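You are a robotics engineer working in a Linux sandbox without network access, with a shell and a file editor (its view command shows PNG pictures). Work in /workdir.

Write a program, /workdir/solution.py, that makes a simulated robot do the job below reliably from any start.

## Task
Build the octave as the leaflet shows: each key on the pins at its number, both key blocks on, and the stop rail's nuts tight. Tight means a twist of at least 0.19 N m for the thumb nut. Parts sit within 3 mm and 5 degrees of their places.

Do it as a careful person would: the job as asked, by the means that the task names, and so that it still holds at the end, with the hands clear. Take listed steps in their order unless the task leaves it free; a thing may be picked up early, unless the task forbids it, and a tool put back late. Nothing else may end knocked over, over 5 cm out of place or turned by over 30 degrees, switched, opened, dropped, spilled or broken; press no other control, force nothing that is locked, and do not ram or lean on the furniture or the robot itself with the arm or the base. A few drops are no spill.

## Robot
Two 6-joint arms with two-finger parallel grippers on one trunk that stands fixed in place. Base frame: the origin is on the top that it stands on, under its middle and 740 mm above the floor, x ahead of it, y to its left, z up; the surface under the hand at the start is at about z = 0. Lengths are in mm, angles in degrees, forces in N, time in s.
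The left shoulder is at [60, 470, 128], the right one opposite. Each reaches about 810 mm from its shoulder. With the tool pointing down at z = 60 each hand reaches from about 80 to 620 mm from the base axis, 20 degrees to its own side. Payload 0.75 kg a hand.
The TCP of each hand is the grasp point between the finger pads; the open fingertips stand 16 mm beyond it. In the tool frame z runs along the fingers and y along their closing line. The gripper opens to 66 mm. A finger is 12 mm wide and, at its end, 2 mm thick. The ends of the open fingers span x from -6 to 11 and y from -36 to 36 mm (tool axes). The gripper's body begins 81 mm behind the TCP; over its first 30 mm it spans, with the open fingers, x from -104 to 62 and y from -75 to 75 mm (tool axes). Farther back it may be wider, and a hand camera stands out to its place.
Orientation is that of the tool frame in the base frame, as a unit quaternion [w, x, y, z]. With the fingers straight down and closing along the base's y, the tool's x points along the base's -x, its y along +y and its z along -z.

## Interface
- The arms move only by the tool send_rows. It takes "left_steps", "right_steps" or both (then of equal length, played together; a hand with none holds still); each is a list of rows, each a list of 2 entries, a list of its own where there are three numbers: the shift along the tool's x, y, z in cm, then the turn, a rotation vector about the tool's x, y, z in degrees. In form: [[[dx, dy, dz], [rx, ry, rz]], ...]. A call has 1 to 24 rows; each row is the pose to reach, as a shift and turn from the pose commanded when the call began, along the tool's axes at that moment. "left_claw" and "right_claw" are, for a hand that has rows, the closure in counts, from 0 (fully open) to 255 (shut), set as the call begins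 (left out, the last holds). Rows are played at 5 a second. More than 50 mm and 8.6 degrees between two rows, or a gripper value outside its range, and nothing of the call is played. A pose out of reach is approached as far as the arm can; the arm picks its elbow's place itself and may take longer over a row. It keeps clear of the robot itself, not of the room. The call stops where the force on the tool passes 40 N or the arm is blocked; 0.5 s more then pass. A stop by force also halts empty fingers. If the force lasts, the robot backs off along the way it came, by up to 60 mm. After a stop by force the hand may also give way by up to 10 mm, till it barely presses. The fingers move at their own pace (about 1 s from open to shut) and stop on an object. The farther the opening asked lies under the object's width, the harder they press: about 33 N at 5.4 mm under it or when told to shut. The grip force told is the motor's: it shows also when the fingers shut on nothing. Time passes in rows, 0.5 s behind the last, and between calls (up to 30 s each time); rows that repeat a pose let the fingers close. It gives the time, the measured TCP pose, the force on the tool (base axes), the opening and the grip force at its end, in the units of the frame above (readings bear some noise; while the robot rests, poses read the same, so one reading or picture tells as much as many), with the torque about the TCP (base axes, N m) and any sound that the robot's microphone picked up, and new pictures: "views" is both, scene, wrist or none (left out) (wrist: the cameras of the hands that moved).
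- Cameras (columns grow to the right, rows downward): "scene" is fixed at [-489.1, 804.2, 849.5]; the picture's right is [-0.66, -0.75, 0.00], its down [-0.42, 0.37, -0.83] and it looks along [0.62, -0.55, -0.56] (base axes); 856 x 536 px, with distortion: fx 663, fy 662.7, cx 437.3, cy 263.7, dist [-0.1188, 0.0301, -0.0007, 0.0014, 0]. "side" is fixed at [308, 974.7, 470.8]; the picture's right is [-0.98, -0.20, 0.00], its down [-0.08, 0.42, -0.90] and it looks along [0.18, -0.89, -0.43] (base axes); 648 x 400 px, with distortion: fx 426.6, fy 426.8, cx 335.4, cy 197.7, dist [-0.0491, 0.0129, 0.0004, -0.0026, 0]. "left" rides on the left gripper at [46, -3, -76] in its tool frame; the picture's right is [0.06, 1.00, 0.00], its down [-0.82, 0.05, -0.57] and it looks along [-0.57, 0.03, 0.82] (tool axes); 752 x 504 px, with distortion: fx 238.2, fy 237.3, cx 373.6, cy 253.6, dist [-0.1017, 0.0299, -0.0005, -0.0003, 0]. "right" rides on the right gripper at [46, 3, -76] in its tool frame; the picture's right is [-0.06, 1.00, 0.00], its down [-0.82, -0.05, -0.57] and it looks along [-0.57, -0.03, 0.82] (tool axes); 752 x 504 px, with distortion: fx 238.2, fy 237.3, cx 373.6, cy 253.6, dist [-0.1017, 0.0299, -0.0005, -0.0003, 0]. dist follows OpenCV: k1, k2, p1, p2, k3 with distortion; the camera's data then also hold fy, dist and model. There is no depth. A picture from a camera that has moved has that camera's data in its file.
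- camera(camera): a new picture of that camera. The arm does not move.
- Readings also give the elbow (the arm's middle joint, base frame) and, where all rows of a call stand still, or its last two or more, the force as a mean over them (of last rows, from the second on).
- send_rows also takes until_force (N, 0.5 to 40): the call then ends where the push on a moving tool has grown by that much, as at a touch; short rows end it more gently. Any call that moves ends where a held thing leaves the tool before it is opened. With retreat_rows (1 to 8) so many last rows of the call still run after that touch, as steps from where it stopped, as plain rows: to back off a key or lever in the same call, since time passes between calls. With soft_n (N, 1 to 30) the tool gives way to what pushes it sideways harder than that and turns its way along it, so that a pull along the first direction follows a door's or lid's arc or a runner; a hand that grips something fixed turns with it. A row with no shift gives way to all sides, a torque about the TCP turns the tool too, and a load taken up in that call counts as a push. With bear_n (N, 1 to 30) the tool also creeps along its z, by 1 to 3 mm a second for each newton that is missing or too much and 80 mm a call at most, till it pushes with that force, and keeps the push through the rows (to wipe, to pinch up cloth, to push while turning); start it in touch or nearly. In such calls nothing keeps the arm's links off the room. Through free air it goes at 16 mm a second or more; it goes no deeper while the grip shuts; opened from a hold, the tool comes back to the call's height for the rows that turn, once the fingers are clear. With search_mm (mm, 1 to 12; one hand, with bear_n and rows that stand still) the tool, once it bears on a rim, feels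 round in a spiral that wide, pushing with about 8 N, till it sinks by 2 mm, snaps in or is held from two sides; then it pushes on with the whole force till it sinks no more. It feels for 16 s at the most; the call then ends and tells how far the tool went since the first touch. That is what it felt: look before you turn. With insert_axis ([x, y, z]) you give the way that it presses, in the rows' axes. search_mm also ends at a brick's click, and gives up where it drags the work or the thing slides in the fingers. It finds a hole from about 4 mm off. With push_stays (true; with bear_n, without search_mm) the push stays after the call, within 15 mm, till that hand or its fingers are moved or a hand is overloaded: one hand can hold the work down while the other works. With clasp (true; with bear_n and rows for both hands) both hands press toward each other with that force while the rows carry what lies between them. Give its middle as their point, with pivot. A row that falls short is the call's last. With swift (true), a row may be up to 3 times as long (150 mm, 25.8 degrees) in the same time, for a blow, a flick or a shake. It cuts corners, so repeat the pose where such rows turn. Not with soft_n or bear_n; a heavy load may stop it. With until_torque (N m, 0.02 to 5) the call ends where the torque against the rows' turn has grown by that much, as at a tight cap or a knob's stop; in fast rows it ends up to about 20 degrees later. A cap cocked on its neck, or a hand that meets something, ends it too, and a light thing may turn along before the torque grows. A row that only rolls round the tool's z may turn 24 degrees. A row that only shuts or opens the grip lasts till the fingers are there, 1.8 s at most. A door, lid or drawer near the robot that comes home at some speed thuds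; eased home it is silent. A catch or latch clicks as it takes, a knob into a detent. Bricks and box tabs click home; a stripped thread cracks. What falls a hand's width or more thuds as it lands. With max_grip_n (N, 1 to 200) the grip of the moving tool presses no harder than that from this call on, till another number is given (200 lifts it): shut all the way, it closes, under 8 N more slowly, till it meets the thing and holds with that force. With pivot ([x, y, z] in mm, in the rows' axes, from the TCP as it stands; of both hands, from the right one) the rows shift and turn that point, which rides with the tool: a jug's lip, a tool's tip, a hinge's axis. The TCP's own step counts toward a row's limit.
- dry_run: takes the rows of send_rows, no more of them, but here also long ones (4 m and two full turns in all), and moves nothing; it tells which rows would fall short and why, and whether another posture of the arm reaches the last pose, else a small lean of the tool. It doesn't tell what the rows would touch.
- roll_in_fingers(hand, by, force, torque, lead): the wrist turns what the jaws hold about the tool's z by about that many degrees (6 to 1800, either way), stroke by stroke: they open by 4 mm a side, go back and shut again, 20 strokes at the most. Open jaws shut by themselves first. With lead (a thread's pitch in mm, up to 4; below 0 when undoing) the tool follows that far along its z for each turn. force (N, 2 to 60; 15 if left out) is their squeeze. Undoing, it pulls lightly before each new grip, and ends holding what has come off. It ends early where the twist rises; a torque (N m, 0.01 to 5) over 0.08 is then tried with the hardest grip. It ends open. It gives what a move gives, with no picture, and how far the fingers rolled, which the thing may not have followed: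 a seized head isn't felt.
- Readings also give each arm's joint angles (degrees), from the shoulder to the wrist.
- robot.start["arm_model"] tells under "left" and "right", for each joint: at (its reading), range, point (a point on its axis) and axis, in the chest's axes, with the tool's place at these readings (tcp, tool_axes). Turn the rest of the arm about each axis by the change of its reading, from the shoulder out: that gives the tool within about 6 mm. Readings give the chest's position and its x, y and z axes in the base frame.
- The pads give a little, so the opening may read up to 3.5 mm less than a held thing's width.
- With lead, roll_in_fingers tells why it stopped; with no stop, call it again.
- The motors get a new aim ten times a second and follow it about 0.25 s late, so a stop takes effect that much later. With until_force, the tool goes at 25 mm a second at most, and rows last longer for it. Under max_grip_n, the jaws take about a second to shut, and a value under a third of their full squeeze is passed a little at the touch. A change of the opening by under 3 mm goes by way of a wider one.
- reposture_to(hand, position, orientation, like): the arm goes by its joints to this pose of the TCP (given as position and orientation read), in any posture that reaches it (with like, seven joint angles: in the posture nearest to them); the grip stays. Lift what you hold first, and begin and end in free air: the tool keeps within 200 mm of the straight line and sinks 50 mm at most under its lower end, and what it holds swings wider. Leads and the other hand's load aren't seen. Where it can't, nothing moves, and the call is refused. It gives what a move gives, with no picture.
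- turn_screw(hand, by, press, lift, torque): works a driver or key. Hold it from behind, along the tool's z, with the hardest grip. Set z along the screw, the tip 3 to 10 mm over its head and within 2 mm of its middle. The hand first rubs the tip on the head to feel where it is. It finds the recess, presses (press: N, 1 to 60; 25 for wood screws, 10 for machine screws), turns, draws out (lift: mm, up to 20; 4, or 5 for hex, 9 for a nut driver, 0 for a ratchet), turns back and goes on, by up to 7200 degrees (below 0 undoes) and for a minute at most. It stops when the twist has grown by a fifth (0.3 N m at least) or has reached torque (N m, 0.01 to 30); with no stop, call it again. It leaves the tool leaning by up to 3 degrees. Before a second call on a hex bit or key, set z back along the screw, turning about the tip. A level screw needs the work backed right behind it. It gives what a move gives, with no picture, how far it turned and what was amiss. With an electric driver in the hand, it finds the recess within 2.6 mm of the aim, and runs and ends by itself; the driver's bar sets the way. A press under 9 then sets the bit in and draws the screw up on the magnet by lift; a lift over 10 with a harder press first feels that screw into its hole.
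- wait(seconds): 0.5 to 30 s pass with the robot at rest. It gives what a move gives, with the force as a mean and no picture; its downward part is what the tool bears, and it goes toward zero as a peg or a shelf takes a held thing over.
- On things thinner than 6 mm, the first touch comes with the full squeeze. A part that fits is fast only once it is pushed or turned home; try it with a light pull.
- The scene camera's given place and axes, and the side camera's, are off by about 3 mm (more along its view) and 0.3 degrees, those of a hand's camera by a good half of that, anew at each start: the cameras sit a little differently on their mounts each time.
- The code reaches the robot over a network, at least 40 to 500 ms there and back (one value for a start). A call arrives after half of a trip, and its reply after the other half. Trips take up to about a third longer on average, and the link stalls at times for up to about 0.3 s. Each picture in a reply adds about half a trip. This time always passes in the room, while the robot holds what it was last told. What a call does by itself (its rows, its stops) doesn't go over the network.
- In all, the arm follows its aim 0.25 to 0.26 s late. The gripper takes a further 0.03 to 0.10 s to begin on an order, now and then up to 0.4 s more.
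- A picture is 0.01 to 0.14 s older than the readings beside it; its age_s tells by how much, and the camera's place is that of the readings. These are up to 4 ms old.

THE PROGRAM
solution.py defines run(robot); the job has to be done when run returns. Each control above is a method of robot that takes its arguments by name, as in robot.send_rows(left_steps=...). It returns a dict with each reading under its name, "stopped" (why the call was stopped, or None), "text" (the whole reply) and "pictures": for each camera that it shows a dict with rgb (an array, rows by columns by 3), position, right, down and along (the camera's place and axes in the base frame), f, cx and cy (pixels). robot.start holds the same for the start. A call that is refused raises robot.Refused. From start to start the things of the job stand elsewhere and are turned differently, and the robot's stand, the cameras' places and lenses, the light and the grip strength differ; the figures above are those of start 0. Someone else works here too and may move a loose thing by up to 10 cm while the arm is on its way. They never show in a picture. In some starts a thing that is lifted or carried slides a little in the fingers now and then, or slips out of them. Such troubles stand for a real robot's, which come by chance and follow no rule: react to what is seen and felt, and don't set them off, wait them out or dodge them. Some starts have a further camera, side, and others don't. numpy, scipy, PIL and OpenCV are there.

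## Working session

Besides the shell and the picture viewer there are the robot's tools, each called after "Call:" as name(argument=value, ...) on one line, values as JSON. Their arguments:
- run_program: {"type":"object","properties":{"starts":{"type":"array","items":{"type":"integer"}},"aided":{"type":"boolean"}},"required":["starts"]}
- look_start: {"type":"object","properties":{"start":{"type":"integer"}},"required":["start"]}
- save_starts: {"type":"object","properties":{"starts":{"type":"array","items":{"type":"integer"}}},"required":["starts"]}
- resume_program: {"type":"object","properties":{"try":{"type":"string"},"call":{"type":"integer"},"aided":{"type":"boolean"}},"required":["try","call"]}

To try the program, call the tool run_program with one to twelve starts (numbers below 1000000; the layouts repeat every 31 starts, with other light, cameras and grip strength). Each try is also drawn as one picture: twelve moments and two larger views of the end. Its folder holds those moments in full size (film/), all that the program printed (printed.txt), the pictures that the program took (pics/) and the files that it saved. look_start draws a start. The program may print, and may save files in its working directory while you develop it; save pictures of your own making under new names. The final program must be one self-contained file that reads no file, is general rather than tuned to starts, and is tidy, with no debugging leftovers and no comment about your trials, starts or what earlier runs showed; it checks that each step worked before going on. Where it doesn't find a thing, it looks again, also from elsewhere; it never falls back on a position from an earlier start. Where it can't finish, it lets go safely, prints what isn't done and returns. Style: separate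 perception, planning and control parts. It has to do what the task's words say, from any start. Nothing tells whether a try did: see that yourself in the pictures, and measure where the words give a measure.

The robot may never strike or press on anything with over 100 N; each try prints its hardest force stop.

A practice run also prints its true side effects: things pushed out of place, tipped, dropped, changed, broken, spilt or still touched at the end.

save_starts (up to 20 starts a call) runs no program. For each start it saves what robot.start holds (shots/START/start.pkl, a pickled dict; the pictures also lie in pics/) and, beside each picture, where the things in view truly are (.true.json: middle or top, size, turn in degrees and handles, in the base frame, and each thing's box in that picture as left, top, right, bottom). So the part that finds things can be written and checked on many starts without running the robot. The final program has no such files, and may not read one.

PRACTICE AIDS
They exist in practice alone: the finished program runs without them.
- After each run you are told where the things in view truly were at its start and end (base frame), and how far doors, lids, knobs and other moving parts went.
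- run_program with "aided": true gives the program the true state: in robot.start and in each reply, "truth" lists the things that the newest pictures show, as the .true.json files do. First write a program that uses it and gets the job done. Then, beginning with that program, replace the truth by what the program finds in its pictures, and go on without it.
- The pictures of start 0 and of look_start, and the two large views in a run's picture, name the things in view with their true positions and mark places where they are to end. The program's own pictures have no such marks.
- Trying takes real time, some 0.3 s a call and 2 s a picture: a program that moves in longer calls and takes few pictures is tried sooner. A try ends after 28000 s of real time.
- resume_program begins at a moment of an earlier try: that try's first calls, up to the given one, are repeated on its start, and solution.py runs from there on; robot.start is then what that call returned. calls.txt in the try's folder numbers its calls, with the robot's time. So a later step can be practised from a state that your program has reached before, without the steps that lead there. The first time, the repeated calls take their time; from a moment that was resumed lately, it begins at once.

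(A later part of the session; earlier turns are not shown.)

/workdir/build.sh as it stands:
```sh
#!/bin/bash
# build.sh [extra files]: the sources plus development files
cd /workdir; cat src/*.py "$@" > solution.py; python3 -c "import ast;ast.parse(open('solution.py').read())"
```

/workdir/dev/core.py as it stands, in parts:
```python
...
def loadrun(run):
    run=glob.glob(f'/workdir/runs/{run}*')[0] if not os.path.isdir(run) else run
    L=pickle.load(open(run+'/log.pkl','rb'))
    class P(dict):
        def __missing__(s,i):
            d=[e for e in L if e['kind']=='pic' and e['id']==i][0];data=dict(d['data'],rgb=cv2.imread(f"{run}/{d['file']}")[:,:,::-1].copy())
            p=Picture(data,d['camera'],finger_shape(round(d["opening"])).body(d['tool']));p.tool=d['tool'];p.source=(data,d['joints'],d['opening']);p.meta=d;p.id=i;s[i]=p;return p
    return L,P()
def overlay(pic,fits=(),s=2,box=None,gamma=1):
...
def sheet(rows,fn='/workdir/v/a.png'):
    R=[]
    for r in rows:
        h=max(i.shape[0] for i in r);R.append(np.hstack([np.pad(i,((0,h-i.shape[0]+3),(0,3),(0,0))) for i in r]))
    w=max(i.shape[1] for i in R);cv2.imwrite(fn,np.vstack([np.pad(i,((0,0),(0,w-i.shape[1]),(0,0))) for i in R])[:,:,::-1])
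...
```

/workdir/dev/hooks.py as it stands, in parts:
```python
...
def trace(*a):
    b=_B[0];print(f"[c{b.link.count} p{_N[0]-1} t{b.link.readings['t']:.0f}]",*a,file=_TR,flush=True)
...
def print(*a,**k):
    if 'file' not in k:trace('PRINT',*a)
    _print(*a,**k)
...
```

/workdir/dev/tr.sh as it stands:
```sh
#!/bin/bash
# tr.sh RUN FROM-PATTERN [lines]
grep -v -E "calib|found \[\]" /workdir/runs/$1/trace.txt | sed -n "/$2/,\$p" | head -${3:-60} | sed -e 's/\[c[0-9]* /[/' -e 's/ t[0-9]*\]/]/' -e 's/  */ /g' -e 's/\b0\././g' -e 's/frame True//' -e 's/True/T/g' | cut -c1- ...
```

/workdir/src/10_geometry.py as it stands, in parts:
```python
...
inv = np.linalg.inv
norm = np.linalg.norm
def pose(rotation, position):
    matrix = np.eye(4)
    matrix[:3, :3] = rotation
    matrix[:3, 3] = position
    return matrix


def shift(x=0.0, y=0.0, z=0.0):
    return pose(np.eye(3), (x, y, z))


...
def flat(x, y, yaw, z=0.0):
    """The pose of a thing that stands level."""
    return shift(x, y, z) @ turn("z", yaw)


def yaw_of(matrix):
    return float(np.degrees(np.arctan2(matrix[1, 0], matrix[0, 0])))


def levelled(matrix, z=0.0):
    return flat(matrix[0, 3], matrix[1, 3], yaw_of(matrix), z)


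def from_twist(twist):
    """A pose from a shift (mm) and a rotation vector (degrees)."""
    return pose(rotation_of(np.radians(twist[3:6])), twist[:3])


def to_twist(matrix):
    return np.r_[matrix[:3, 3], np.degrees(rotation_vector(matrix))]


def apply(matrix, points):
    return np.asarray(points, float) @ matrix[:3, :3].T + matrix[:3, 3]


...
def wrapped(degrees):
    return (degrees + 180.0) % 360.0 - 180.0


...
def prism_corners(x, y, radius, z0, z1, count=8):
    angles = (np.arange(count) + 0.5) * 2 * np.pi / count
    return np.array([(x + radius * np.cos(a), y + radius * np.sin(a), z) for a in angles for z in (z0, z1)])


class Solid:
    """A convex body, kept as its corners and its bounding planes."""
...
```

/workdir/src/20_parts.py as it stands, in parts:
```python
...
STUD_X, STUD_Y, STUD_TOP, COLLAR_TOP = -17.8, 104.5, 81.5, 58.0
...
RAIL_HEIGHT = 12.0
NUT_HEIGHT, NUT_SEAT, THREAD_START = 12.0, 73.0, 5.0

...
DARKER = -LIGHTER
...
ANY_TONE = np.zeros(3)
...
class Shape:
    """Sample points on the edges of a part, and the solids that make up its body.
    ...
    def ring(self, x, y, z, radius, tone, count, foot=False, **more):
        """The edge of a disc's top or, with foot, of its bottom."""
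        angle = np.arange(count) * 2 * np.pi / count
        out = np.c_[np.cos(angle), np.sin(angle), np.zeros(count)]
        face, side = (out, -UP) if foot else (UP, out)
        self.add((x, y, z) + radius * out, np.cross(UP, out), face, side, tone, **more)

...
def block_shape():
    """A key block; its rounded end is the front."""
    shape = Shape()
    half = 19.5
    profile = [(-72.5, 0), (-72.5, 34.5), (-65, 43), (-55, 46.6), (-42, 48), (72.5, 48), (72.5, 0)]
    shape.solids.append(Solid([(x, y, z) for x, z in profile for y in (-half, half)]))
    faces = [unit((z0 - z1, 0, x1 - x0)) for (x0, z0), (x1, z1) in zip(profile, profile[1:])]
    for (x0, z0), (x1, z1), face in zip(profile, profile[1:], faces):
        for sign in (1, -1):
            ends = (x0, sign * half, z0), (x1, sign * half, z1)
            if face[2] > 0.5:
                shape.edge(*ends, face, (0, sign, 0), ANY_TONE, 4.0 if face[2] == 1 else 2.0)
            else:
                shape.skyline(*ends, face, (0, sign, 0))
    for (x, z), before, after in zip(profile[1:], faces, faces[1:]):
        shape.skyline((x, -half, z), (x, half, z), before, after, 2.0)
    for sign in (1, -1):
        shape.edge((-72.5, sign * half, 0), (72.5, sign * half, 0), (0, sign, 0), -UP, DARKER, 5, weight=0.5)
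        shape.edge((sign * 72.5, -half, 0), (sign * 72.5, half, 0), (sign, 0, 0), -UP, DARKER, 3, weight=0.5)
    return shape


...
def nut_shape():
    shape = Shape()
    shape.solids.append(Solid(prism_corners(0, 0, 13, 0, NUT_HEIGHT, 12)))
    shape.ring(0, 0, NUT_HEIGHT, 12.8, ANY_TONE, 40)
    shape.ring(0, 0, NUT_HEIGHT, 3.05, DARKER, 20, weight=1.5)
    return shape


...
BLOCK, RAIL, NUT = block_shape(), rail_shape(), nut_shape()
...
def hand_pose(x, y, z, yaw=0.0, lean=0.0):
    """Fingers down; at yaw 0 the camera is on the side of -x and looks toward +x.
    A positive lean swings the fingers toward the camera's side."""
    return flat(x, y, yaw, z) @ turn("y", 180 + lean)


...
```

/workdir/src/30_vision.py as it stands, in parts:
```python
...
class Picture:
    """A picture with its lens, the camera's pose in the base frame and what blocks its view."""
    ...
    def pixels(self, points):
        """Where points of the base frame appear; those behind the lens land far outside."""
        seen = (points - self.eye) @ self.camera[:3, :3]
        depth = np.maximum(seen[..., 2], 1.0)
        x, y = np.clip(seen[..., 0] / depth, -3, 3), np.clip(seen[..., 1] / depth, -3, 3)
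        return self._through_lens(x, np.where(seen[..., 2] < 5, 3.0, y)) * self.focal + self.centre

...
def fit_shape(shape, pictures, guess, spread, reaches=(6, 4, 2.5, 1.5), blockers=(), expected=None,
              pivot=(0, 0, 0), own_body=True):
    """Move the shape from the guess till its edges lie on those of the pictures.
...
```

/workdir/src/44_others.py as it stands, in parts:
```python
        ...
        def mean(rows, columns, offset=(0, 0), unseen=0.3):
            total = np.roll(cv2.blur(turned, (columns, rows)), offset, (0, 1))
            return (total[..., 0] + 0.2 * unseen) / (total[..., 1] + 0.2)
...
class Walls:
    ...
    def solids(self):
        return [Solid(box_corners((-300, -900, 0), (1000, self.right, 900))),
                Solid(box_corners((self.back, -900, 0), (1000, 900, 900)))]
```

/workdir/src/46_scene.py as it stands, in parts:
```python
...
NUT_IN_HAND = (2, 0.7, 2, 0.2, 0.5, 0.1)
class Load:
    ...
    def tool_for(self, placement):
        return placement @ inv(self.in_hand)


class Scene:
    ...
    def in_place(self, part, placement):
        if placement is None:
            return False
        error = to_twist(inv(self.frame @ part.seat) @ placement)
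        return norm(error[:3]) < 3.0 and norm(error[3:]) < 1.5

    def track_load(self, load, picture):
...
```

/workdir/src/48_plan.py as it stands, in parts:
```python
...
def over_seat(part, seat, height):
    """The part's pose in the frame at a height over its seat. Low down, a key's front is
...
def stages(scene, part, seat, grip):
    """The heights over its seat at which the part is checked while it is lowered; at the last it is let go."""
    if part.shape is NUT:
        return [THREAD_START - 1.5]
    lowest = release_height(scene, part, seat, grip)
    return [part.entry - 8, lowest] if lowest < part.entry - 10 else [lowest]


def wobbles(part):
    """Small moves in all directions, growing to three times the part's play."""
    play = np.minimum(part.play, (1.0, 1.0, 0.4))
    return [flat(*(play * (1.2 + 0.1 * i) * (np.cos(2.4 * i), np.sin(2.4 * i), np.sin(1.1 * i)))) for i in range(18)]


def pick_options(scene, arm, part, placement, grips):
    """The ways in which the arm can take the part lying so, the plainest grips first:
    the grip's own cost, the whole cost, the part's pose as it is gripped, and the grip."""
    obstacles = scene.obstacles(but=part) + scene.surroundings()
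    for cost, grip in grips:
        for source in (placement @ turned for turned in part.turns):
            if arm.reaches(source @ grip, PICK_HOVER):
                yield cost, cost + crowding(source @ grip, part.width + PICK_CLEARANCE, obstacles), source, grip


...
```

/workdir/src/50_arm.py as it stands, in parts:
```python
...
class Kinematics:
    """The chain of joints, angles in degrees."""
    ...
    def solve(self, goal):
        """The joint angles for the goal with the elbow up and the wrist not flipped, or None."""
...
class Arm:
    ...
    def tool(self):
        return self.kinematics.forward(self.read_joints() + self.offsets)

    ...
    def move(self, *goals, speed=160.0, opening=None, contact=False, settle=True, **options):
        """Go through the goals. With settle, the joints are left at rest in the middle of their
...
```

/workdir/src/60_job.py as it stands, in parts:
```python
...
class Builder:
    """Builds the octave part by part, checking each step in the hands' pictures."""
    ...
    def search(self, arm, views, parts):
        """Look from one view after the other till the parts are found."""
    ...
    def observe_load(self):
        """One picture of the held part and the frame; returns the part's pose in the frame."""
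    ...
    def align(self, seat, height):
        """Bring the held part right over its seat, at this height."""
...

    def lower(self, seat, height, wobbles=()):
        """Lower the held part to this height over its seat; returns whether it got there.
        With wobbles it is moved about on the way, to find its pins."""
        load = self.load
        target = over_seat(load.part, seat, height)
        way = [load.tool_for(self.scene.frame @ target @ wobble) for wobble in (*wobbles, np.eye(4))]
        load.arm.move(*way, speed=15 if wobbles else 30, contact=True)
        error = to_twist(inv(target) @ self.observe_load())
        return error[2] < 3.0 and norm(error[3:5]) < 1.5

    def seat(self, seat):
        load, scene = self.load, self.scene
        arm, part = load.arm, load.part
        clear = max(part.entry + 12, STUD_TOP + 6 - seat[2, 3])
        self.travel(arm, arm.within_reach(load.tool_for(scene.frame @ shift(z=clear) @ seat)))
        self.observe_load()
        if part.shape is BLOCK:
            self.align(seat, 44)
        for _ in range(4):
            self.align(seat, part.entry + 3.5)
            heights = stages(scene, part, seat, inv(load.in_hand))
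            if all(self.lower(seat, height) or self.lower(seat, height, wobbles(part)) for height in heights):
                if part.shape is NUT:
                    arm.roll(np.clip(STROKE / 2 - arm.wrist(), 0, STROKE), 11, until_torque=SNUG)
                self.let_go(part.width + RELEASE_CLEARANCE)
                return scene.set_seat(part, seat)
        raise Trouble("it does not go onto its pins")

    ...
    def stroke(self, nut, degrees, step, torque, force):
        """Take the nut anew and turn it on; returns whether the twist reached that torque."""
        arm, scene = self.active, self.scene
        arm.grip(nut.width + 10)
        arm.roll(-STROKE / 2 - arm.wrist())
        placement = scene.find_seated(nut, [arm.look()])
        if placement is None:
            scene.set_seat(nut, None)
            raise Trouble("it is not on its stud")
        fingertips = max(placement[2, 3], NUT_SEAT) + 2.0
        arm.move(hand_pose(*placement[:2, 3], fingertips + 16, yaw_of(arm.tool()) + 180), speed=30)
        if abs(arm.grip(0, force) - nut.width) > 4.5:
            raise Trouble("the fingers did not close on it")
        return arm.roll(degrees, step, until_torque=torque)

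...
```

```bash
cd /workdir
for s in 35 36 39 45 46; do grep -h "SEAT.*block" runs/014_start$s/trace.txt | head -4 | sed -e 's/\[c[0-9]* /[/; s/ t[0-9]*\]/]/; s/  */ /g; s/\b0\././g; s/frame True//; s/moved.*//; s/key block//' | cut -c1-100; done; cat > dev/st.py <<'E'
import glob,re,sys,numpy as np
np.set_printoptions(suppress=True,precision=2,linewidth=200)
D={}
for f in glob.glob(f'/workdir/runs/{sys.argv[1]}*/trace.txt'):
    for l in open(f):
        m=re.search(r'SEAT (.*?) (\d) (\d+)/([\d.]+) \[(.*?)\]',l)
        if m:D.setdefault((re.sub(r'\d+|left|right','',m[1]).strip(),m[2]),[]).append([float(m[3]),float(m[4]),*map(float,m[5].split())])
for k,v in D.items():
    v=np.array(v);print(k,len(v),'min',v[:,:2].min(0),'mean',v.mean(0),'sd',v[:,2:].std(0),'max',abs(v[:,2:]).max(0))
E
python3 dev/st.py 014
```

```text
[p135] SEAT left  1 190/.89 [ .16 -.75 4.45 .13 1.87 .13]  1238/.90 
[p136] SEAT left  2 347/.84 [-1.62 -.04 1.21 .84 2.35 .68]  1988/.89 
[p137] SEAT left  3 566/.88 [ .08 .88 -.47 1.83 .2 . ]  2199/.80 
[p151] SEAT left  1 190/.91 [ .54 -.94 4.86 .29 .58 -.18]  1261/.90 
[p156] SEAT left  1 190/.88 [ .57 -.93 3.39 .37 .95 .03]  1216/.83 
[p157] SEAT left  2 347/.86 [-.23 -.28 .68 1.23 2.24 .58]  1964/.87 
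[p158] SEAT left  3 564/.85 [ .5 .44 -.63 1.96 .18 .08]  2192/.66 
[p166] SEAT left  1 190/.89 [ .59 -.8 5.54 .38 .42 .05]  1254/.83 
[p131] SEAT left  1 190/.85 [ 1.05 -.72 5.2 .29 .5 .02]  1233/.92 
[p132] SEAT left  2 342/.83 [-.63 .06 1.5 1.04 2.7 .58]  1993/.84 
[p133] SEAT left  3 586/.74 [ .66 .1 1.04 .4 -.21 -.09]  2199/.75 
[p140] SEAT right  1 190/.88 [ 3.29 .92 5.55 -.09 -.08 -.08]  1285/.95 
[p131] SEAT left  1 190/.86 [ .73 -.57 4.78 .41 .23 .05]  1240/.83 
[p132] SEAT left  2 341/.83 [-.79 .06 .56 1. 2.13 .7 ]  1970/.87 
[p133] SEAT left  3 578/.83 [ .5 1.18 -.08 1.95 .33 -.17]  2198/.78 
[p147] SEAT left  1 190/.92 [ .78 -.94 5.06 .14 -.07 .05]  1234/.87 
[p120] SEAT left  1 178/.92 [ 1.16 -.97 3.05 -.16 -3.82 .59]  864/.92 
[p121] SEAT left  2 311/.86 [-2.26 -1.48 3.46 -.19 .81 .04]  1963/.89 
[p122] SEAT left  3 578/.82 [-.37 .85 .1 1.3 .25 -.32]  2204/.78 
[p132] SEAT right  1 190/.96 [ 2.8 .86 5.56 -.05 .55 .06]  1235/.97 
('key', '1') 143 min [98.   0.9] mean [167.43   0.97  -0.07  -0.06  -0.55   0.02  -0.09  -0.01] sd [0.3  0.11 0.65 0.15 0.31 0.07] max [1.07 0.43 2.19 0.51 1.77 0.22]
('key block', '1') 35 min [178.     0.85] mean [189.54   0.89   0.76   0.04   4.52   0.05   0.32  -0.01] sd [0.71 0.92 0.72 0.24 1.04 0.13] max [3.29 1.26 5.56 0.49 3.82 0.59]
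('key block', '2') 35 min [300.    0.8] mean [340.06   0.87  -0.29   0.05   2.14   0.17   0.94   0.07] sd [0.84 1.59 1.23 0.85 1.12 0.35] max [2.26 3.33 4.84 2.04 2.84 0.81]
('key block', '3') 25 min [553.     0.72] mean [576.32   0.83   0.07  -0.07  -0.16   0.01   0.13  -0.11] sd [0.33 0.86 0.41 1.71 0.22 0.14] max [0.67 1.46 1.04 2.4  0.58 0.42]
('stop rail', '1') 11 min [153.     0.54] mean [161.18   0.71   0.57  -0.     1.97   0.02   1.16  -0.03] sd [0.73 0.51 2.58 0.12 0.84 0.34] max [2.03 1.16 8.84 0.21 3.33 0.61]
('stop rail', '2') 11 min [220.     0.74] mean [229.09   0.79   0.05   0.13   0.34  -0.28   0.06   0.03] sd [0.54 0.47 0.26 0.25 0.13 0.3 ] max [0.8  1.01 0.94 0.68 0.2  0.59]
('thumb nut', '1') 259 min [60.    0.83] mean [60.    0.92 -0.02  0.12  1.6  -0.   -0.    0.  ] sd [0.25 0.33 1.91 0.01 0.   0.  ] max [0.71 0.85 5.64 0.01 0.01 0.  ]
('key', '2') 1 min [377.     0.93] mean [377.     0.93  -0.21  -0.36   0.03  -0.04   0.19  -0.17] sd [0. 0. 0. 0. 0. 0.] max [0.21 0.36 0.03 0.04 0.19 0.17]
```

```bash
cd /workdir; cat > dev/rel.sh <<'E'
#!/bin/bash
# rel.sh RUN PART [lines]: only the measured offsets and lowering verdicts
sed -n "/===== $2/,\$p" /workdir/runs/$1/trace.txt | grep -E "rel |lowered|PRINT|plan|=====" | head -${3:-30} | sed -e 's/\[c[0-9]* p/[/; s/ t[0-9]*\]/]/; s/  */ /g; s/\b0\././g; s/frame True//; s/ [0-9]*\/\.[0-9]* moved/ mv/; s/ F \[.*//; s/rel \[ */[/' | cut -c1-110
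E
chmod +x dev/rel.sh; dev/rel.sh 014_start37 "stop rail" 26; for s in 31 32 35 36 37 39 41 42 43 44 45 46; do echo -n "$s: "; sed -n '/===== stop rail/,/===== right thumb/p' runs/014_start$s/trace.txt | grep lowered | awk '{printf "%s%s%s ", int($5), substr($6,1,1), substr($7,1,1)}' | cut -c1-100; echo; done | grep .
```

```text
[152] ===== stop rail [660.0, 419.8, .0, 108.8]
[152] plan ('left', 2.6, 'x-55 z4.5 cam180 zdir[-.5 . -.87]', None)
[155] [.93 -.74 33.14 .15 -.08 .12]  mv [-.72 1.87 .08]
[156] [.38 .05 28.7 .18 -.4 -.02]  mv [-.11 -.3 -. ]
[157] [.14 -.56 24.51 -.14 -.46 .04]  mv [-.18 -.3 -.01]
[157] lowered 15.5 False 
[158] [-.99 -.88 23.35 -.23 .44 .09]  mv [.36 .45 .03]
[158] lowered 15.5 False wobbled
[159] [-1.76 -1.08 28.87 -.39 .3 .23]  mv [-.01 -.27 -.06]
[160] [-.74 .34 28.2 -.01 -.09 -.04]  mv [-.09 .1 .09]
[161] [-.25 -1.12 26.99 .05 .54 .07]  mv [ .04 -.06 -.13]
[162] [1.96 -.03 28.2 .1 -.63 -.18]  mv [-.01 .04 .12]
[163] [1.13 -.03 26.56 -.1 -.38 -.18]  mv [-.04 -.12 -.14]
[164] [-.34 .57 27.21 .25 .13 -.15]  mv [-.19 .1 .15]
[165] [-4.07 -.51 23.93 -.03 .15 .17]  mv [ .41 .34 -.08]
[165] lowered 15.5 False 
[166] [-1.44 -.76 22.77 -.31 .66 .37]  mv [-.26 -.39 .06]
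[166] lowered 15.5 False wobbled
[167] [.93 .97 30.5 -.23 -.02 -.02]  mv [ .01 -.15 -.05]
[168] [-1.78 .39 28.11 -.16 .08 .04]  mv [-.26 .13 .02]
[169] [-1.23 -.11 28.14 -.34 -.11 .15]  mv [ .38 .18 -.04]
[170] [.03 -.13 27.11 .14 -.16 -.02]  mv [ .03 .02 -.02]
[171] [-3.2 -1.31 22.44 -.2 .79 .02]  mv [-.18 -.23 -.06]
[171] lowered 15.5 False 
[172] [-1.75 -.29 23.29 -.22 .37 .05]  mv [-.08 .25 .21]
[172] lowered 15.5 False wobbled
31: 15T 7T 
32: 15F 15Fw 15F 15Fw 15F 15Fw 15F 15Fw 15F 15Tw 10F 10Tw 
35: 15F 15Fw 15F 15Fw 15F 15Fw 15F 15Fw 15T 7T 
36: 15F 15Fw 15T 4T 
37: 15F 15Fw 15F 15Fw 15F 15Fw 15F 15Fw 15F 15Fw 15F 15Fw 14F 14Fw 15F 15Fw 15F 15Fw 15F 15Fw 15F 15Fw 1
39: 15T 6T 
41: 15F 15Tw 9T 
42: 15F 15Tw 7T 
43: 15F 15Fw 15T 6T 
44: 15F 15Tw 8T 
45: 15F 15Fw 15F 15Fw 15F 15Fw 15T 3T 
46: 15T 7T 
```

```bash
cd /workdir; cat > dev/lw.py <<'E'
import glob,re,sys,numpy as np
np.set_printoptions(suppress=True,precision=2,linewidth=200)
D={}
for f in sorted(glob.glob(f'/workdir/runs/{sys.argv[1]}*/trace.txt')):
    rel=[];n=0;new=True;run=f.split('start')[1].split('/')[0]
    for l in open(f):
        if '=====' in l:name=re.sub(r'\d+|left|right','',re.search(r'===== (.*?) (\[|None)',l)[1]).strip()
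        if 'plan (' in l:plan=l.split('plan')[1][:60].strip();n=0;new=True
        m=re.search(r'rel \[(.*?)\]',l)
        if m:rel.append(np.array(m[1].split(),float));n+=1
        m=re.search(r'lowered (\S+) (\w+) ?(\w*)',l)
        if m:D.setdefault(name,[]).append((run,plan,float(m[1]),m[2]=='True',bool(m[3]),rel[-2],rel[-1],n,new));n=0;new=False
for k,v in D.items():
    first=[e for e in v if e[8]];ok=np.array([e[6] for e in v if e[3]])
    print(k,'first',sum(e[3] for e in first),'/',len(first),'looks',np.mean([e[7] for e in first]).round(1),'wobbles',sum(e[3] for e in v if e[4]),'/',sum(e[4] for e in v),'in: mean',ok.mean(0)[[0,1,5]],'sd',ok.std(0)[[0,1,5]])
if len(sys.argv)>2:
  for e in D[sys.argv[2]]:
    if e[3] and e[2]>10:print(e[0],e[1][9:],e[4],e[5][[0,1,4,5]],e[6])
E
python3 dev/lw.py 014 "stop rail" | sed 's/  */ /g; s/\b0\././g'
```

```text
key first 131 / 143 looks 4.4 wobbles 13 / 14 in: mean [-.06 -.05 -.03] sd [.39 .3 .14]
key block first 32 / 35 looks 5.4 wobbles 4 / 4 in: mean [-.79 -.02 -.03] sd [1.01 .45 .14]
stop rail first 4 / 17 looks 5.9 wobbles 5 / 34 in: mean [ .61 -.14 -.04] sd [.74 .41 .09]
thumb nut first 10 / 22 looks 4.4 wobbles 10 / 16 in: mean [1.32 .05 .02] sd [.47 .27 .14]
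31 2.6, 'x-55 z4.5 cam180 zdir[-.5 . -.87]', N False [ .56 .24 -.36 -.11] [ 1.82 .33 15.11 .1 -.36 .07]
32 2.6, 'x-55 z4.5 cam180 zdir[-.5 . -.87]', N True [ .32 .25 -.29 .07] [-.03 -.22 17.1 -.08 -.17 -. ]
35 2.6, 'x-55 z4.5 cam180 zdir[-.5 . -.87]', N False [-.13 .52 .01 .19] [ .88 -.22 13.77 .55 -.01 -.02]
36 2.6, 'x-55 z4.5 cam180 zdir[-.5 . -.87]', N False [-. .31 .18 .13] [-.52 -.61 17.98 -.1 -.1 -.05]
37 2.6, 'x-55 z4.5 cam180 zdir[-.5 . -.87]', N False [-.03 -.45 .12 .08] [ .45 -.45 17.94 .18 .15 .09]
39 2.6, 'x-55 z4.5 cam180 zdir[-.5 . -.87]', N False [ .3 .27 -.3 -.15] [ .77 -.45 17.28 .15 -.32 -.08]
41 4.2, 'x-68 z4.5 cam180 zdir[ .5 . -.87]', N True [1.02 2.46 .05 .19] [ 1.15 .24 17.2 -.17 .18 -.08]
42 2.6, 'x-55 z4.5 cam180 zdir[-.5 . -.87]', N True [ .17 -.03 -1.47 -.13] [-.55 -.33 13.77 .22 .24 .03]
43 .7, 'x-55 z3.2 cam180 zdir[-.17 . -.98]', N False [ .63 -.2 .03 .06] [ 1.4 .4 12.15 .08 -.42 .02]
44 2.6, 'x-55 z4.5 cam180 zdir[-.5 . -.87]', N True [ .15 -.57 -1.69 .15] [ .43 -.61 12.95 .24 .45 -.05]
45 2.6, 'x-55 z4.5 cam180 zdir[-.5 . -.87]', N False [-.3 -.58 .42 -.02] [ 1.12 .84 15.18 -.07 -.39 -.05]
46 2.6, 'x-55 z4.5 cam180 zdir[-.5 . -.87]', N False [ .07 .25 .39 -.2 ] [-.27 -.36 18.15 -.18 -.46 -. ]
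```

```bash
cd /workdir; cat > dev/n1.py <<'E'
exec(open('/workdir/dev/core.py').read())
ims=[]
for s in(32,35,36,39,44,45,46):
    L,P=loadrun(f'014_start{s}');pics=[e for e in L if e['kind']=='pic' and e['state']['load'] and e['state']['load'][1]==15]
    ih=[to_twist(e['state']['load'][2])[[0,2]].round(1).tolist() for e in pics];print(s,ih[:7])
    if len(ims)<6:
      for e in(pics[0],pics[-1]):
        p=P[e['id']];f=fit_shape(NUT,[p],p.tool@e['state']['load'][2],NUT_IN_HAND,(4,2.5,1.5));c=p.pixels(apply(f.pose,(0,0,12)))
        ims.append(overlay(p,[f],3,(c[0]-55,c[1]-50,c[0]+55,c[1]+50)))
sheet([ims[0::2],ims[1::2]])
E
python3 dev/n1.py
```

```text
32 [[-0.4, 18.7], [-1.1, 19.1], [-1.7, 19.7], [-1.6, 19.6], [-0.3, 16.8]]
35 [[-2.4, 20.0], [-2.2, 19.9], [-0.6, 19.4], [-0.6, 19.4], [-1.2, 20.4], [-1.1, 20.3], [-1.3, 20.5]]
36 [[-0.2, 14.8], [-0.8, 15.3], [-1.5, 16.0], [-0.9, 15.3], [-0.0, 14.0], [-0.1, 14.0], [0.0, 13.9]]
39 [[0.7, 20.2], [0.5, 19.7], [-0.5, 21.0], [-0.1, 20.4], [0.1, 20.1]]
44 [[-0.2, 19.0], [-0.6, 19.2], [-0.8, 19.4], [-1.3, 20.1], [-0.9, 19.5], [-1.0, 19.6], [-0.8, 19.3]]
45 [[1.7, 19.1], [1.5, 19.6], [1.3, 19.6], [1.1, 20.0], [1.4, 19.4]]
46 [[-1.7, 21.8], [-1.2, 21.2], [0.8, 18.6], [0.2, 18.9], [-0.0, 19.1], [0.1, 18.9], [0.1, 19.0]]
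```

View /workdir/v/a.png

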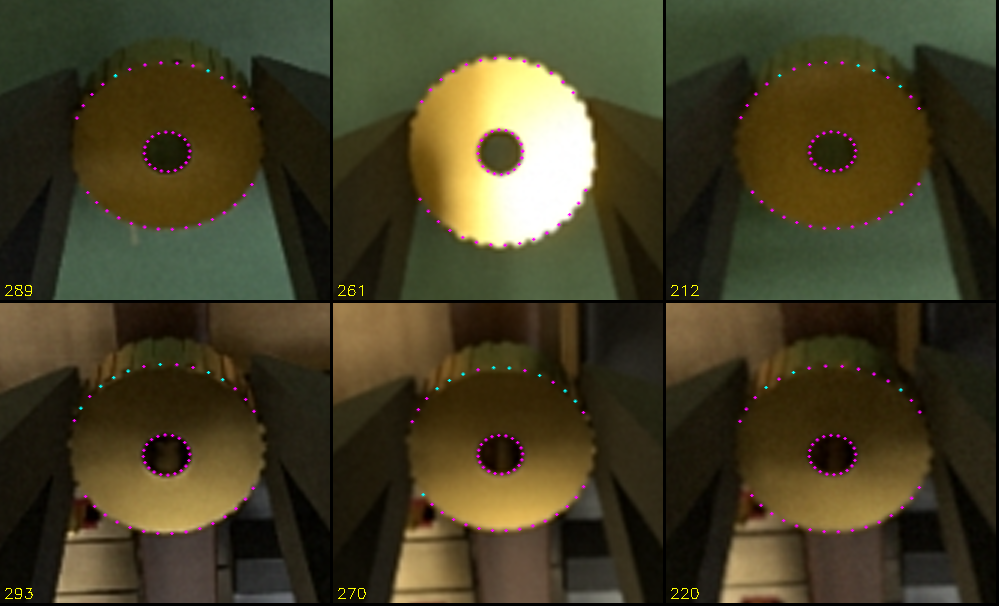

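```bash
cd /workdir; cat > dev/n2.py <<'E'
exec(open('/workdir/dev/core.py').read())
def mk(R,foot,rf):
    s=Shape();s.solids.append(Solid(prism_corners(0,0,12.5,0,12,12)));s.ring(0,0,12,R,ANY_TONE,40);s.ring(0,0,12,3.05,DARKER,20,weight=1.5)
    if foot is not None:s.ring(0,0,foot,rf,ANY_TONE,40,foot=True)
    return s
D=[]
for s in(32,35,36,37,39,41,42,43,44,45,46):
  L,P=loadrun(f'014_start{s}');allp=[e for e in L if e['kind']=='pic']
  for k in(15,16):
    pics=[e for e in allp if e['state']['load'] and e['state']['load'][1]==k]
    if len(pics)<4:continue
    pics=pics[-5:] if pics[-1]['id']-pics[-5:][0]['id']<5 else pics[-3:]
    fr=[e for e in allp if e['id']==pics[-1]['id']+1][0]['state']['frame']
    D.append(([P[e['id']] for e in pics],pics[0]['state']['load'][2],fr@shift(STUD_X,STUD_Y*(1 if k==16 else -1),NUT_SEAT)))
for name,sh,bare in[('old',NUT,0),('bare',NUT,1),('R13',mk(13,None,0),1),('R12.6',mk(12.6,None,0),1)]+[(f'foot{f}',mk(12.8,f,12.8),1) for f in(0,2,3,4,5)]:
    sd=[];err=[];sh_=[]
    for pics,ih,stud in D:
        T=[]
        for p in pics:
            q=Picture(p.source[0],p.camera) if bare else p
            f=fit_shape(sh,[q],p.tool@ih,(3,1,4,.2,.5,.1),(4,2.5,1.5));T.append(to_twist(inv(p.tool)@f.pose)[:3]);sh_.append(f.share)
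        sd.append(np.std(T[:-1],0));d=f.pose[:3,3]-stud[:3,3];err.append([-d@p.tool[:3,0],d@p.tool[:3,1],d[2]])
    print(name,'share',np.mean(sh_).round(2),'sd',np.median(sd,0),'in hole',np.mean(err,0),np.std(err,0))
E
python3 dev/n2.py
```

```text
old share 0.86 sd [0.13 0.04 0.17] in hole [1.22 0.07 4.52] [0.59 0.28 0.95]
bare share 0.87 sd [0.12 0.03 0.15] in hole [1.29 0.07 4.4 ] [0.57 0.29 0.91]
R13 share 0.86 sd [0.13 0.04 0.18] in hole [1.88 0.08 3.34] [0.63 0.26 1.  ]
R12.6 share 0.88 sd [0.08 0.03 0.13] in hole [0.73 0.07 5.43] [0.48 0.32 0.78]
foot0 share 0.81 sd [0.12 0.03 0.15] in hole [1.66 0.06 3.89] [0.49 0.27 0.84]
foot2 share 0.88 sd [0.07 0.03 0.12] in hole [1.53 0.05 4.06] [0.31 0.28 0.57]
foot3 share 0.86 sd [0.06 0.03 0.14] in hole [1.07 0.06 4.72] [0.35 0.3  0.6 ]
foot4 share 0.82 sd [0.24 0.04 0.35] in hole [0.82 0.06 5.1 ] [0.45 0.31 0.72]
foot5 share 0.79 sd [0.14 0.04 0.19] in hole [1.05 0.08 4.77] [0.62 0.3  1.01]
```

```bash
cd /workdir; cat > dev/n3.py <<'E'
exec(open('/workdir/dev/n2.py').read().split("for name,sh,bare")[0])
TB=[];ST=[]
for s in(32,35,36,37,39,41,42,43,44,45,46):
  L,P=loadrun(f'014_start{s}');allp=[e for e in L if e['kind']=='pic']
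  for k in(15,16):
    i=[n for n,e in enumerate(allp) if e['state']['load'] and e['state']['load'][1]==k]
    if not i:continue
    e=allp[i[0]-1];TB.append((P[e['id']],e['state']['parts'][k][0]))
    j=[n for n,e in enumerate(allp) if n>i[-1] and e['state']['parts'][k][2] is not None and 30<e['opening']<40 and (k==16 or e['state']['parts'][16][2] is None) and e['tool'][2,3]<100]
    if j and j[-1]+1<len(allp):ST.append((P[allp[j[-1]]['id']],allp[j[-1]+1]['state']['frame']@allp[j[-1]]['state']['parts'][k][2]))
print(len(D),len(TB),len(ST))
for R,foot,rf in[(12.8,None,0),(12.5,None,0),(12.5,2,12.8),(12.5,2.5,12.5),(12.5,3,12.8),(12.3,3,12.6),(12.3,2.5,12.3)]:
    sh=mk(R,foot,rf);sp=(3,1,4,.2,.3,.1);out=[]
    for data in([(p[-1],p[-1].tool@ih,st) for p,ih,st in D],[(p,T,levelled(T)) for p,T in TB],[(p,T,T) for p,T in ST]):
        err=[]
        for p,g,ref in data:
            f=fit_shape(sh,[Picture(p.source[0],p.camera)],g,sp,(4,2.5,1.5));d=f.pose[:3,3]-ref[:3,3];err.append([-d@p.tool[:3,0],d[2],f.share])
        out.append(f'{np.mean(err,0)}±{np.std(err,0)[:2]}')
    print(R,foot,rf,'hole',out[0],'table',out[1],'seated',out[2])
E
python3 dev/n3.py | sed 's/  */ /g; s/\b0\././g'
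```

```text
21 22 21
12.8 None 0 hole [1.31 4.39 .92]±[.56 .9 ] table [-.57 2.1 1. ]±[.86 .93] seated [ .06 -.57 .61]±[.23 .63]
12.5 None 0 hole [.46 5.94 .92]±[.45 .76] table [-1.66 4.63 .99]±[.95 1.02] seated [-.45 .39 .6 ]±[.4 .55]
12.5 2 12.8 hole [.8 5.43 .9 ]±[.39 .71] table [-1.65 4.6 .95]±[.96 1.04] seated [-.29 .14 .54]±[.31 .47]
12.5 2.5 12.5 hole [.44 5.97 .92]±[.35 .59] table [-1.64 4.58 .97]±[.96 1.02] seated [-.32 .2 .59]±[.31 .48]
12.5 3 12.8 hole [.58 5.75 .91]±[.33 .61] table [-1.63 4.56 .96]±[.97 1.05] seated [-.25 .09 .59]±[.29 .41]
12.3 3 12.6 hole [-.02 6.84 .91]±[.34 .61] table [-2.36 6.25 .96]±[1.05 1.16] seated [-.62 .77 .59]±[.54 .76]
12.3 2.5 12.3 hole [-.14 7.03 .92]±[.35 .6 ] table [-2.37 6.26 .97]±[1.03 1.14] seated [-.69 .87 .59]±[.57 .83]
```

```bash
cd /workdir; cat >> dev/lw.py <<'E'
if len(sys.argv)>3:print([(round(e[6][2],1),int(e[3])) for e in D[sys.argv[3]]])
E
python3 dev/lw.py 014 "thumb nut" "thumb nut" | tail -1 | sed 's/np.float64//g'; cat > dev/n4.py <<'E'
exec(open('/workdir/dev/n3.py').read().split("print(len(D)")[0].split("TB=[]")[0])
sh=mk(12.7,None,0);out=[]
for s in(32,35,36,37,39,41,42,43,44,45,46):
  L,P=loadrun(f'014_start{s}');allp=[e for e in L if e['kind']=='pic']
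  for k in(15,16):
    i=[n for n,e in enumerate(allp) if e['state']['load'] and e['state']['load'][1]==k]
    if not i:continue
    e=allp[i[0]-1];T=e['state']['parts'][k][0];c=[q for q in allp[:i[0]-1] if q['side']=='right' and q['id']<30 and norm(q['camera'][:2,3]-T[:2,3])<220]
    pics=[P[q['id']] for q in c+[e]];f=fit_shape(sh,pics,T@shift(z=1.5),(5,5,5,.1,.1,.1),(4,2.5,1.5))
    if len(f.matches)>2 and f.share>.7:out.append(round(f.pose[2,3],1))
print(out)
E
python3 dev/n4.py | sed 's/np.float64//g'
```

```text
[((8.7), 0), ((3.8), 1), ((7.4), 0), ((5.3), 1), ((4.0), 1), ((8.7), 0), ((4.2), 1), ((4.2), 1), ((5.0), 1), ((7.2), 0), ((4.7), 1), ((8.8), 0), ((9.7), 0), ((4.5), 1), ((3.0), 1), ((4.0), 1), ((8.9), 0), ((4.4), 1), ((9.2), 0), ((8.8), 0), ((9.2), 0), ((4.4), 1), ((3.8), 1), ((4.5), 1), ((5.5), 1), ((8.3), 0), ((3.4), 1), ((9.0), 0), ((9.8), 0), ((8.7), 0), ((3.5), 1), ((3.0), 1), ((9.1), 0), ((4.7), 1), ((9.1), 0), ((9.0), 0), ((9.1), 0), ((9.1), 0), ((8.2), 0), ((9.0), 0), ((4.3), 1), ((8.2), 0), ((5.3), 1), ((5.0), 1)]
[(2.2), (2.7), (2.3), (1.5), (1.0), (2.6), (3.3), (4.2), (1.2), (1.9), (2.3), (2.2), (2.4), (-0.4), (0.8), (2.1), (2.9), (1.4)]
```

```bash
cd /workdir; cat > dev/ed.py <<'E'
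def sub(fn,a,b):
    import glob
    fn=glob.glob(f'/workdir/src/{fn}*.py')[0] if fn[0].isdigit() else fn
    s=open(fn).read();assert s.count(a)==1,(fn,a,s.count(a));open(fn,'w').write(s.replace(a,b))
def between(fn,a,b,new):
    import glob
    fn=glob.glob(f'/workdir/src/{fn}*.py')[0] if fn[0].isdigit() else fn
    s=open(fn).read();assert s.count(a)==1,(fn,a,s.count(a));i=s.index(a);j=s.index(b,i+1) if b else len(s);open(fn,'w').write(s[:i]+new+s[j:])
E
python3 - <<'E'
exec(open('dev/ed.py').read())
sub('20',"NUT_HEIGHT, NUT_SEAT, THREAD_START = 12.0, 73.0, 5.0","NUT_HEIGHT, NUT_SEAT, THREAD_START = 14.0, COLLAR_TOP + RAIL_HEIGHT, 6.4")
sub('20','''    shape.ring(0, 0, NUT_HEIGHT, 12.8, ANY_TONE, 40)
''','''    shape.ring(0, 0, NUT_HEIGHT, 12.6, ANY_TONE, 40)
    shape.ring(0, 0, 4.7, 12.7, ANY_TONE, 30, foot=True, weight=0.6)
''')
sub('20',"prism_corners(0, 0, 13, 0, NUT_HEIGHT, 12)","prism_corners(0, 0, 12.8, 0, NUT_HEIGHT, 12)")
sub('46','''        return norm(error[:3]) < 3.0 and norm(error[3:]) < 1.5
''','''        corners = np.concatenate([solid.corners for solid in part.shape.solids])
        return norm(error[:3]) < 2.8 and norm(apply(from_twist(error), corners) - corners, axis=1).max() < 4.5
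''')
between('48',"def wobbles(part):","def pick_options",'''def seeking_way(part, seat, top, bottom):
    """Poses in the frame that lead slowly down while swaying about, so that the part finds its pins."""
    sway = np.array([1.5, 1.3, 0.35 if part.shape is not NUT else 0.0])
    heights = np.linspace(top, bottom, 44)
    return [over_seat(part, seat, height) @ flat(*(sway * np.sin(np.array([0.9, 1.27, 0.55]) * step)))
            for step, height in enumerate(heights)]


''')
between('60',"    def lower(self","    def seat(self",'''    def lower(self, seat, height, way=()):
        """Lower the held part to this height over its seat, by the given way or else straight;
        returns whether it got there."""
        load = self.load
        target = over_seat(load.part, seat, height)
        goals = [load.tool_for(self.scene.frame @ step) for step in (*way, target)]
        load.arm.move(*goals, speed=30, contact=True)
        error = to_twist(inv(target) @ self.observe_load())
        return error[2] < 3.0 and norm(error[3:5]) < 1.5

''')
sub('60','''        for _ in range(4):
            self.align(seat, part.entry + 3.5)
            heights = stages(scene, part, seat, inv(load.in_hand))
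            if all(self.lower(seat, height) or self.lower(seat, height, wobbles(part)) for height in heights):
''','''        for attempt in range(5):
            self.align(seat, part.entry + 3.5)
            first, *further = stages(scene, part, seat, inv(load.in_hand))
            seek = attempt > 0 or part.shape in (RAIL, NUT)
            way = seeking_way(part, seat, part.entry + 1, part.entry - 5) if seek else ()
            if self.lower(seat, first, way) and all(self.lower(seat, height) for height in further):
''')
sub('60',"max(placement[2, 3], NUT_SEAT) + 2.0","max(placement[2, 3], NUT_SEAT) + 4.5")
sub('48',"return [THREAD_START - 1.5]","return [THREAD_START - 0.5]")
E
python3 dev/lw.py 014 | head -1 >/dev/null; for s in 32 35 36 37 39 41 42 43 44 45 46; do grep -h -B2 -A0 "lowered.*wobbled" runs/014_start$s/trace.txt | grep -c . ; done | tr '\n' ' '; for s in 35 36 39 45; do sed -n '/===== key 1 /,/===== left key b/p' runs/014_start$s/trace.txt | grep -B1 "lowered.*False" | grep -v "^--" | sed -e 's/\[c[0-9]* p/[/; s/ t[0-9]*\]/]/; s/  */ /g; s/\b0\././g; s/frame True.*//' | paste - - ; done; dev/tr.sh 014_start41 "===== right key block" 9 170;  dev/tr.sh 014_start44 "===== right key block" 6 170; dev/tr.sh 014_start43 "===== right key block" 8 170
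```

```text
31 23 19 75 7 11 3 11 23 39 11 [54] rel [ .48 .13 33.44 .34 -1.44 .95] 	[54] lowered 29.5 False 
[118] rel [-.3 -.41 30.62 -1.12 1.81 -.25] 	[118] lowered 29.5 False 
[120] rel [-.2 -.17 10.32 .22 3.47 -.32] 	[120] lowered 7.0 False 
[121] rel [-.63 -.48 7.6 .12 2.37 -.01] 	[121] lowered 7.0 False wobbled
[77] rel [ .94 1.33 35.15 -.17 .21 -.1 ] 	[77] lowered 29.5 False 
[51] rel [ .3 -.59 33.49 -.31 -.32 -.18] 	[51] lowered 29.5 False 
[97] rel [ .37 -.39 33.05 .06 -.19 .01] 	[97] lowered 29.5 False 
[p133] ===== right key block [200.1, -526.7, -1.3, -126.7]
[p133] plan ('right', 2.3, 'x0 z37.0 cam180 zdir[ .34 . -.94]', None)
[p134] track T 160/.98 [200.5, -527.7, -1.7, -126.7]
[p134] REPLY send_rows None {'right hand out of reach, approached as far as the arm can': "row 4 (row 4: the arm would meet the robot's body; short by 10.0 mm and .0 degr
[p134] PRINT right key block: the right hand was stopped: right hand out of reach, approached as far as the arm can
[p136] examine block [196.3, -534.4, .0, 53.7] T [(242, .86, .85, -127), (229, .66, .4, 53)]
[p136] plan ('right', 2.3, 'x0 z37.0 cam180 zdir[ .34 . -.94]', None)
[p137] track T 157/.98 [200.6, -527.3, -1.6, -126.8]
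[p137] REPLY send_rows None {'right hand out of reach, approached as far as the arm can': "row 4 (row 4: the arm would meet the robot's body; short by 12.0 mm and .0 degr
[p126] ===== right key block [311.1, -538.3, -1.3, 176.1]
[p126] plan ('right', 44.0, 'x24 z37.0 cam180 zdir[-.5 . -.87]', None)
[p127] track T 158/.97 [312.0, -537.0, -1.5, 176.3]
[p127] REPLY send_rows None {'right hand out of reach, approached as far as the arm can': "row 4 (row 4: the arm would meet the robot's body; short by 8.0 mm and .0 degre
[p127] PRINT right key block: the right hand was stopped: right hand out of reach, approached as far as the arm can
[p129] examine block [308.8, -536.2, -.2, 176.6] T [(244, .93, .85, 176), (243, .66, .27, -4)]
[p214] ===== right key block [83.7, -341.3, -.4, 177.8]
[p214] plan ('right', 3.6, 'x0 z37.0 cam-0 zdir[ .64 -. -.77]', [270.0, -240.0, .0, .6])
[p214] REPLY send_rows stopped in row 13 (right hand): the arm was blocked (arm near the robot's body); the commanded pose is now the measured one {'stops so far': 1}
[p214] PRINT right key block: the right hand was stopped: stopped in row 13 (right hand): the arm was blocked (arm near the robot's body); the commanded pose is now the m
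[p214] REPLY reposture_to None {'stops so far': 1}
[p214] REPLY send_rows None {'stops so far': 1}
[p214] REPLY send_rows None {'stops so far': 1}
[p214] REPLY send_rows None {'stops so far': 1}
```

```bash
cd /workdir; cat > dev/x2.py <<'E'


def run(robot):
    import pickle
    b=Builder(robot);arm=b.arms[1];rng=np.random.default_rng(0);out=[]
    arm.move(hand_pose(400,-470,210))
    for k in range(500):
        rows=[];T=[];yaw=rng.uniform(-150,150)
        for i in range(6):
            y=np.clip(yaw+rng.uniform(-20,20),-165,165);lean=rng.uniform(-42,42);z=rng.uniform(25,200) if i%2 else rng.uniform(25,70)
            a=hand_pose(0,0,z,y,lean);w=apply(a,arm.kinematics.wrist)
            T+=[shift(400-w[0],-470-w[1])@a,shift(rng.uniform(130,300)-w[0],-470-w[1])@a]
        tw=[to_twist(inv(arm.aim)@t) for t in T]
        try:r=robot.dry_run(right_steps=[[(t[:3]/10).tolist(),t[3:].tolist()] for t in tw])
        except robot.Refused as e:r={'text':'REFUSED '+str(e)}
        out.append((T,r['text']))
    pickle.dump((out,robot.start['arm_model'],robot.start['chest position']),open('dry.pkl','wb'))
    print(out[0][1][:900])
E
./build.sh dev/x2.py
```

```text
(no output)
```

Call:
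run_program(starts=[0], aided=true)

```text
start 0: the program ran to its end; ended at 74 s after 502 calls; force stops 0; side effects: none; picture: runs/015_start0/film.png
truly, at the start (base frame, mm): octave frame middle [377.0, -60.0, 41.0], turned -90.0 degrees; loose natural key middle [324.0, 114.0, 19.0], turned -89.0 degrees; loose sharp key middle [398.0, 168.0, 19.0], turned -91.0 degrees; loose natural key middle [356.0, 214.0, 19.0], turned -91.0 degrees; loose sharp key middle [422.0, 260.0, 19.0], turned -92.0 degrees; loose natural key middle [391.0, 298.0, 19.0], turned -90.0 degrees; loose natural key middle [548.0, 361.0, 19.0], turned -94.0 degrees; loose sharp key middle [414.0, -213.0, 19.0], turned -90.0 degrees; loose natural key middle [384.0, -249.0, 19.0], turned -90.0 degrees; loose sharp key middle [434.0, -290.0, 19.0], turned -88.0 degrees; loose natural key middle [312.0, -337.0, 19.0], turned -91.0 degrees; loose sharp key middle [440.0, -386.0, 19.0], turned -86.0 degrees; loose natural key middle [387.0, -430.0, 19.0], turned -90.0 degrees; key block middle [322.0, 465.0, 24.0], turned 9.0 degrees; key block middle [227.0, -525.0, 24.0], turned 36.0 degrees; key stop rail middle [568.0, 479.0, 6.0], turned -20.0 degrees
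truly, at the end (base frame, mm): octave frame middle [377.0, -60.0, 41.0], turned -90.0 degrees; loose natural key middle [324.0, 114.0, 19.0], turned -89.0 degrees; loose sharp key middle [398.0, 168.0, 19.0], turned -91.0 degrees; loose natural key middle [356.0, 214.0, 19.0], turned -91.0 degrees; loose sharp key middle [422.0, 260.0, 19.0], turned -92.0 degrees; loose natural key middle [391.0, 298.0, 19.0], turned -90.0 degrees; loose natural key middle [548.0, 361.0, 19.0], turned -94.0 degrees; loose sharp key middle [414.0, -213.0, 19.0], turned -90.0 degrees; loose natural key middle [384.0, -249.0, 19.0], turned -90.0 degrees; loose sharp key middle [434.0, -290.0, 19.0], turned -88.0 degrees; loose natural key middle [312.0, -337.0, 19.0], turned -91.0 degrees; loose sharp key middle [440.0, -386.0, 19.0], turned -86.0 degrees; loose natural key middle [387.0, -430.0, 19.0], turned -90.0 degrees; key block middle [322.0, 465.0, 24.0], turned 9.0 degrees; key block middle [227.0, -525.0, 24.0], turned 36.0 degrees; key stop rail middle [568.0, 479.0, 6.0], turned -20.0 degrees
right hand would fall short: row 10, 11 (row 10: the arm would meet the robot's body; short by 58.0 mm and 0.0 degrees; another posture of the arm reaches the last pose)
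```

```bash
cd /workdir; cat > dev/d1.py <<'E'
exec(open('/workdir/dev/core.py').read())
import re,collections
out,model,chest=pickle.load(open('/workdir/runs/015_start0/dry.pkl','rb'))
K=Kinematics(model['right'],np.array(chest));OK=[];B=[];why=collections.Counter()
for T,t in out:
    m=re.search(r'short: row ([\d, ]+)\(row (\d+): (.*?); short by ([\d.]+) mm',t)
    first=int(m[2]) if m else 13;why[m[3][:40] if m else t[:30]]+=1
    OK+=[T[i] for i in range(1,first-1,2)]
    if m and 'body' in m[3] and first%2==0:B.append((T[first-1],float(m[4])))
print(why,len(OK),len(B))
def feat(T):
    q=K.solve(T);w=apply(T,K.wrist);return np.r_[w[0]-60,w[2],T[0,3]-60,T[2,3],wrapped(yaw_of(T[:,[1]])-90),np.degrees(np.arcsin(T[0,2])),q if q is not None else np.full(6,np.nan)]
FO=np.array([feat(T) for T in OK]);FB=np.array([feat(shift(d)@T) for T,d in B])
pickle.dump((OK,B,FO,FB),open('/workdir/v/dry.pkl','wb'))
def sc(i,j,name):
    im=np.full((300,330,3),255,np.uint8);A=np.r_[FO,FB];lo=np.nanmin(A,0);hi=np.nanmax(A,0)
    for F,c in((FO,(150,200,150)),(FB,(255,0,0))):
        for f in F:
            if f[i]==f[i] and f[j]==f[j]:cv2.circle(im,(int(10+310*(f[i]-lo[i])/(hi[i]-lo[i])),int(285-270*(f[j]-lo[j])/(hi[j]-lo[j]))),1,c,-1)
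    cv2.putText(im,f'{name} x{lo[i]:.0f}..{hi[i]:.0f} y{lo[j]:.0f}..{hi[j]:.0f}',(2,10),0,.4,(0,0,0));return im
sheet([[sc(0,1,'wrist r,z'),sc(2,3,'tcp r,z'),sc(7,8,'shoulder,elbow')],[sc(4,2,'yaw,tcp r'),sc(5,2,'lean,tcp r'),sc(8,10,'elbow,pitch')]])
E
python3 dev/d1.py
```

```text
Counter({"the arm would meet the robot's body": 476, 'every row is in reach': 20, "the arm can't take that pose from this p": 4}) 604 475
```

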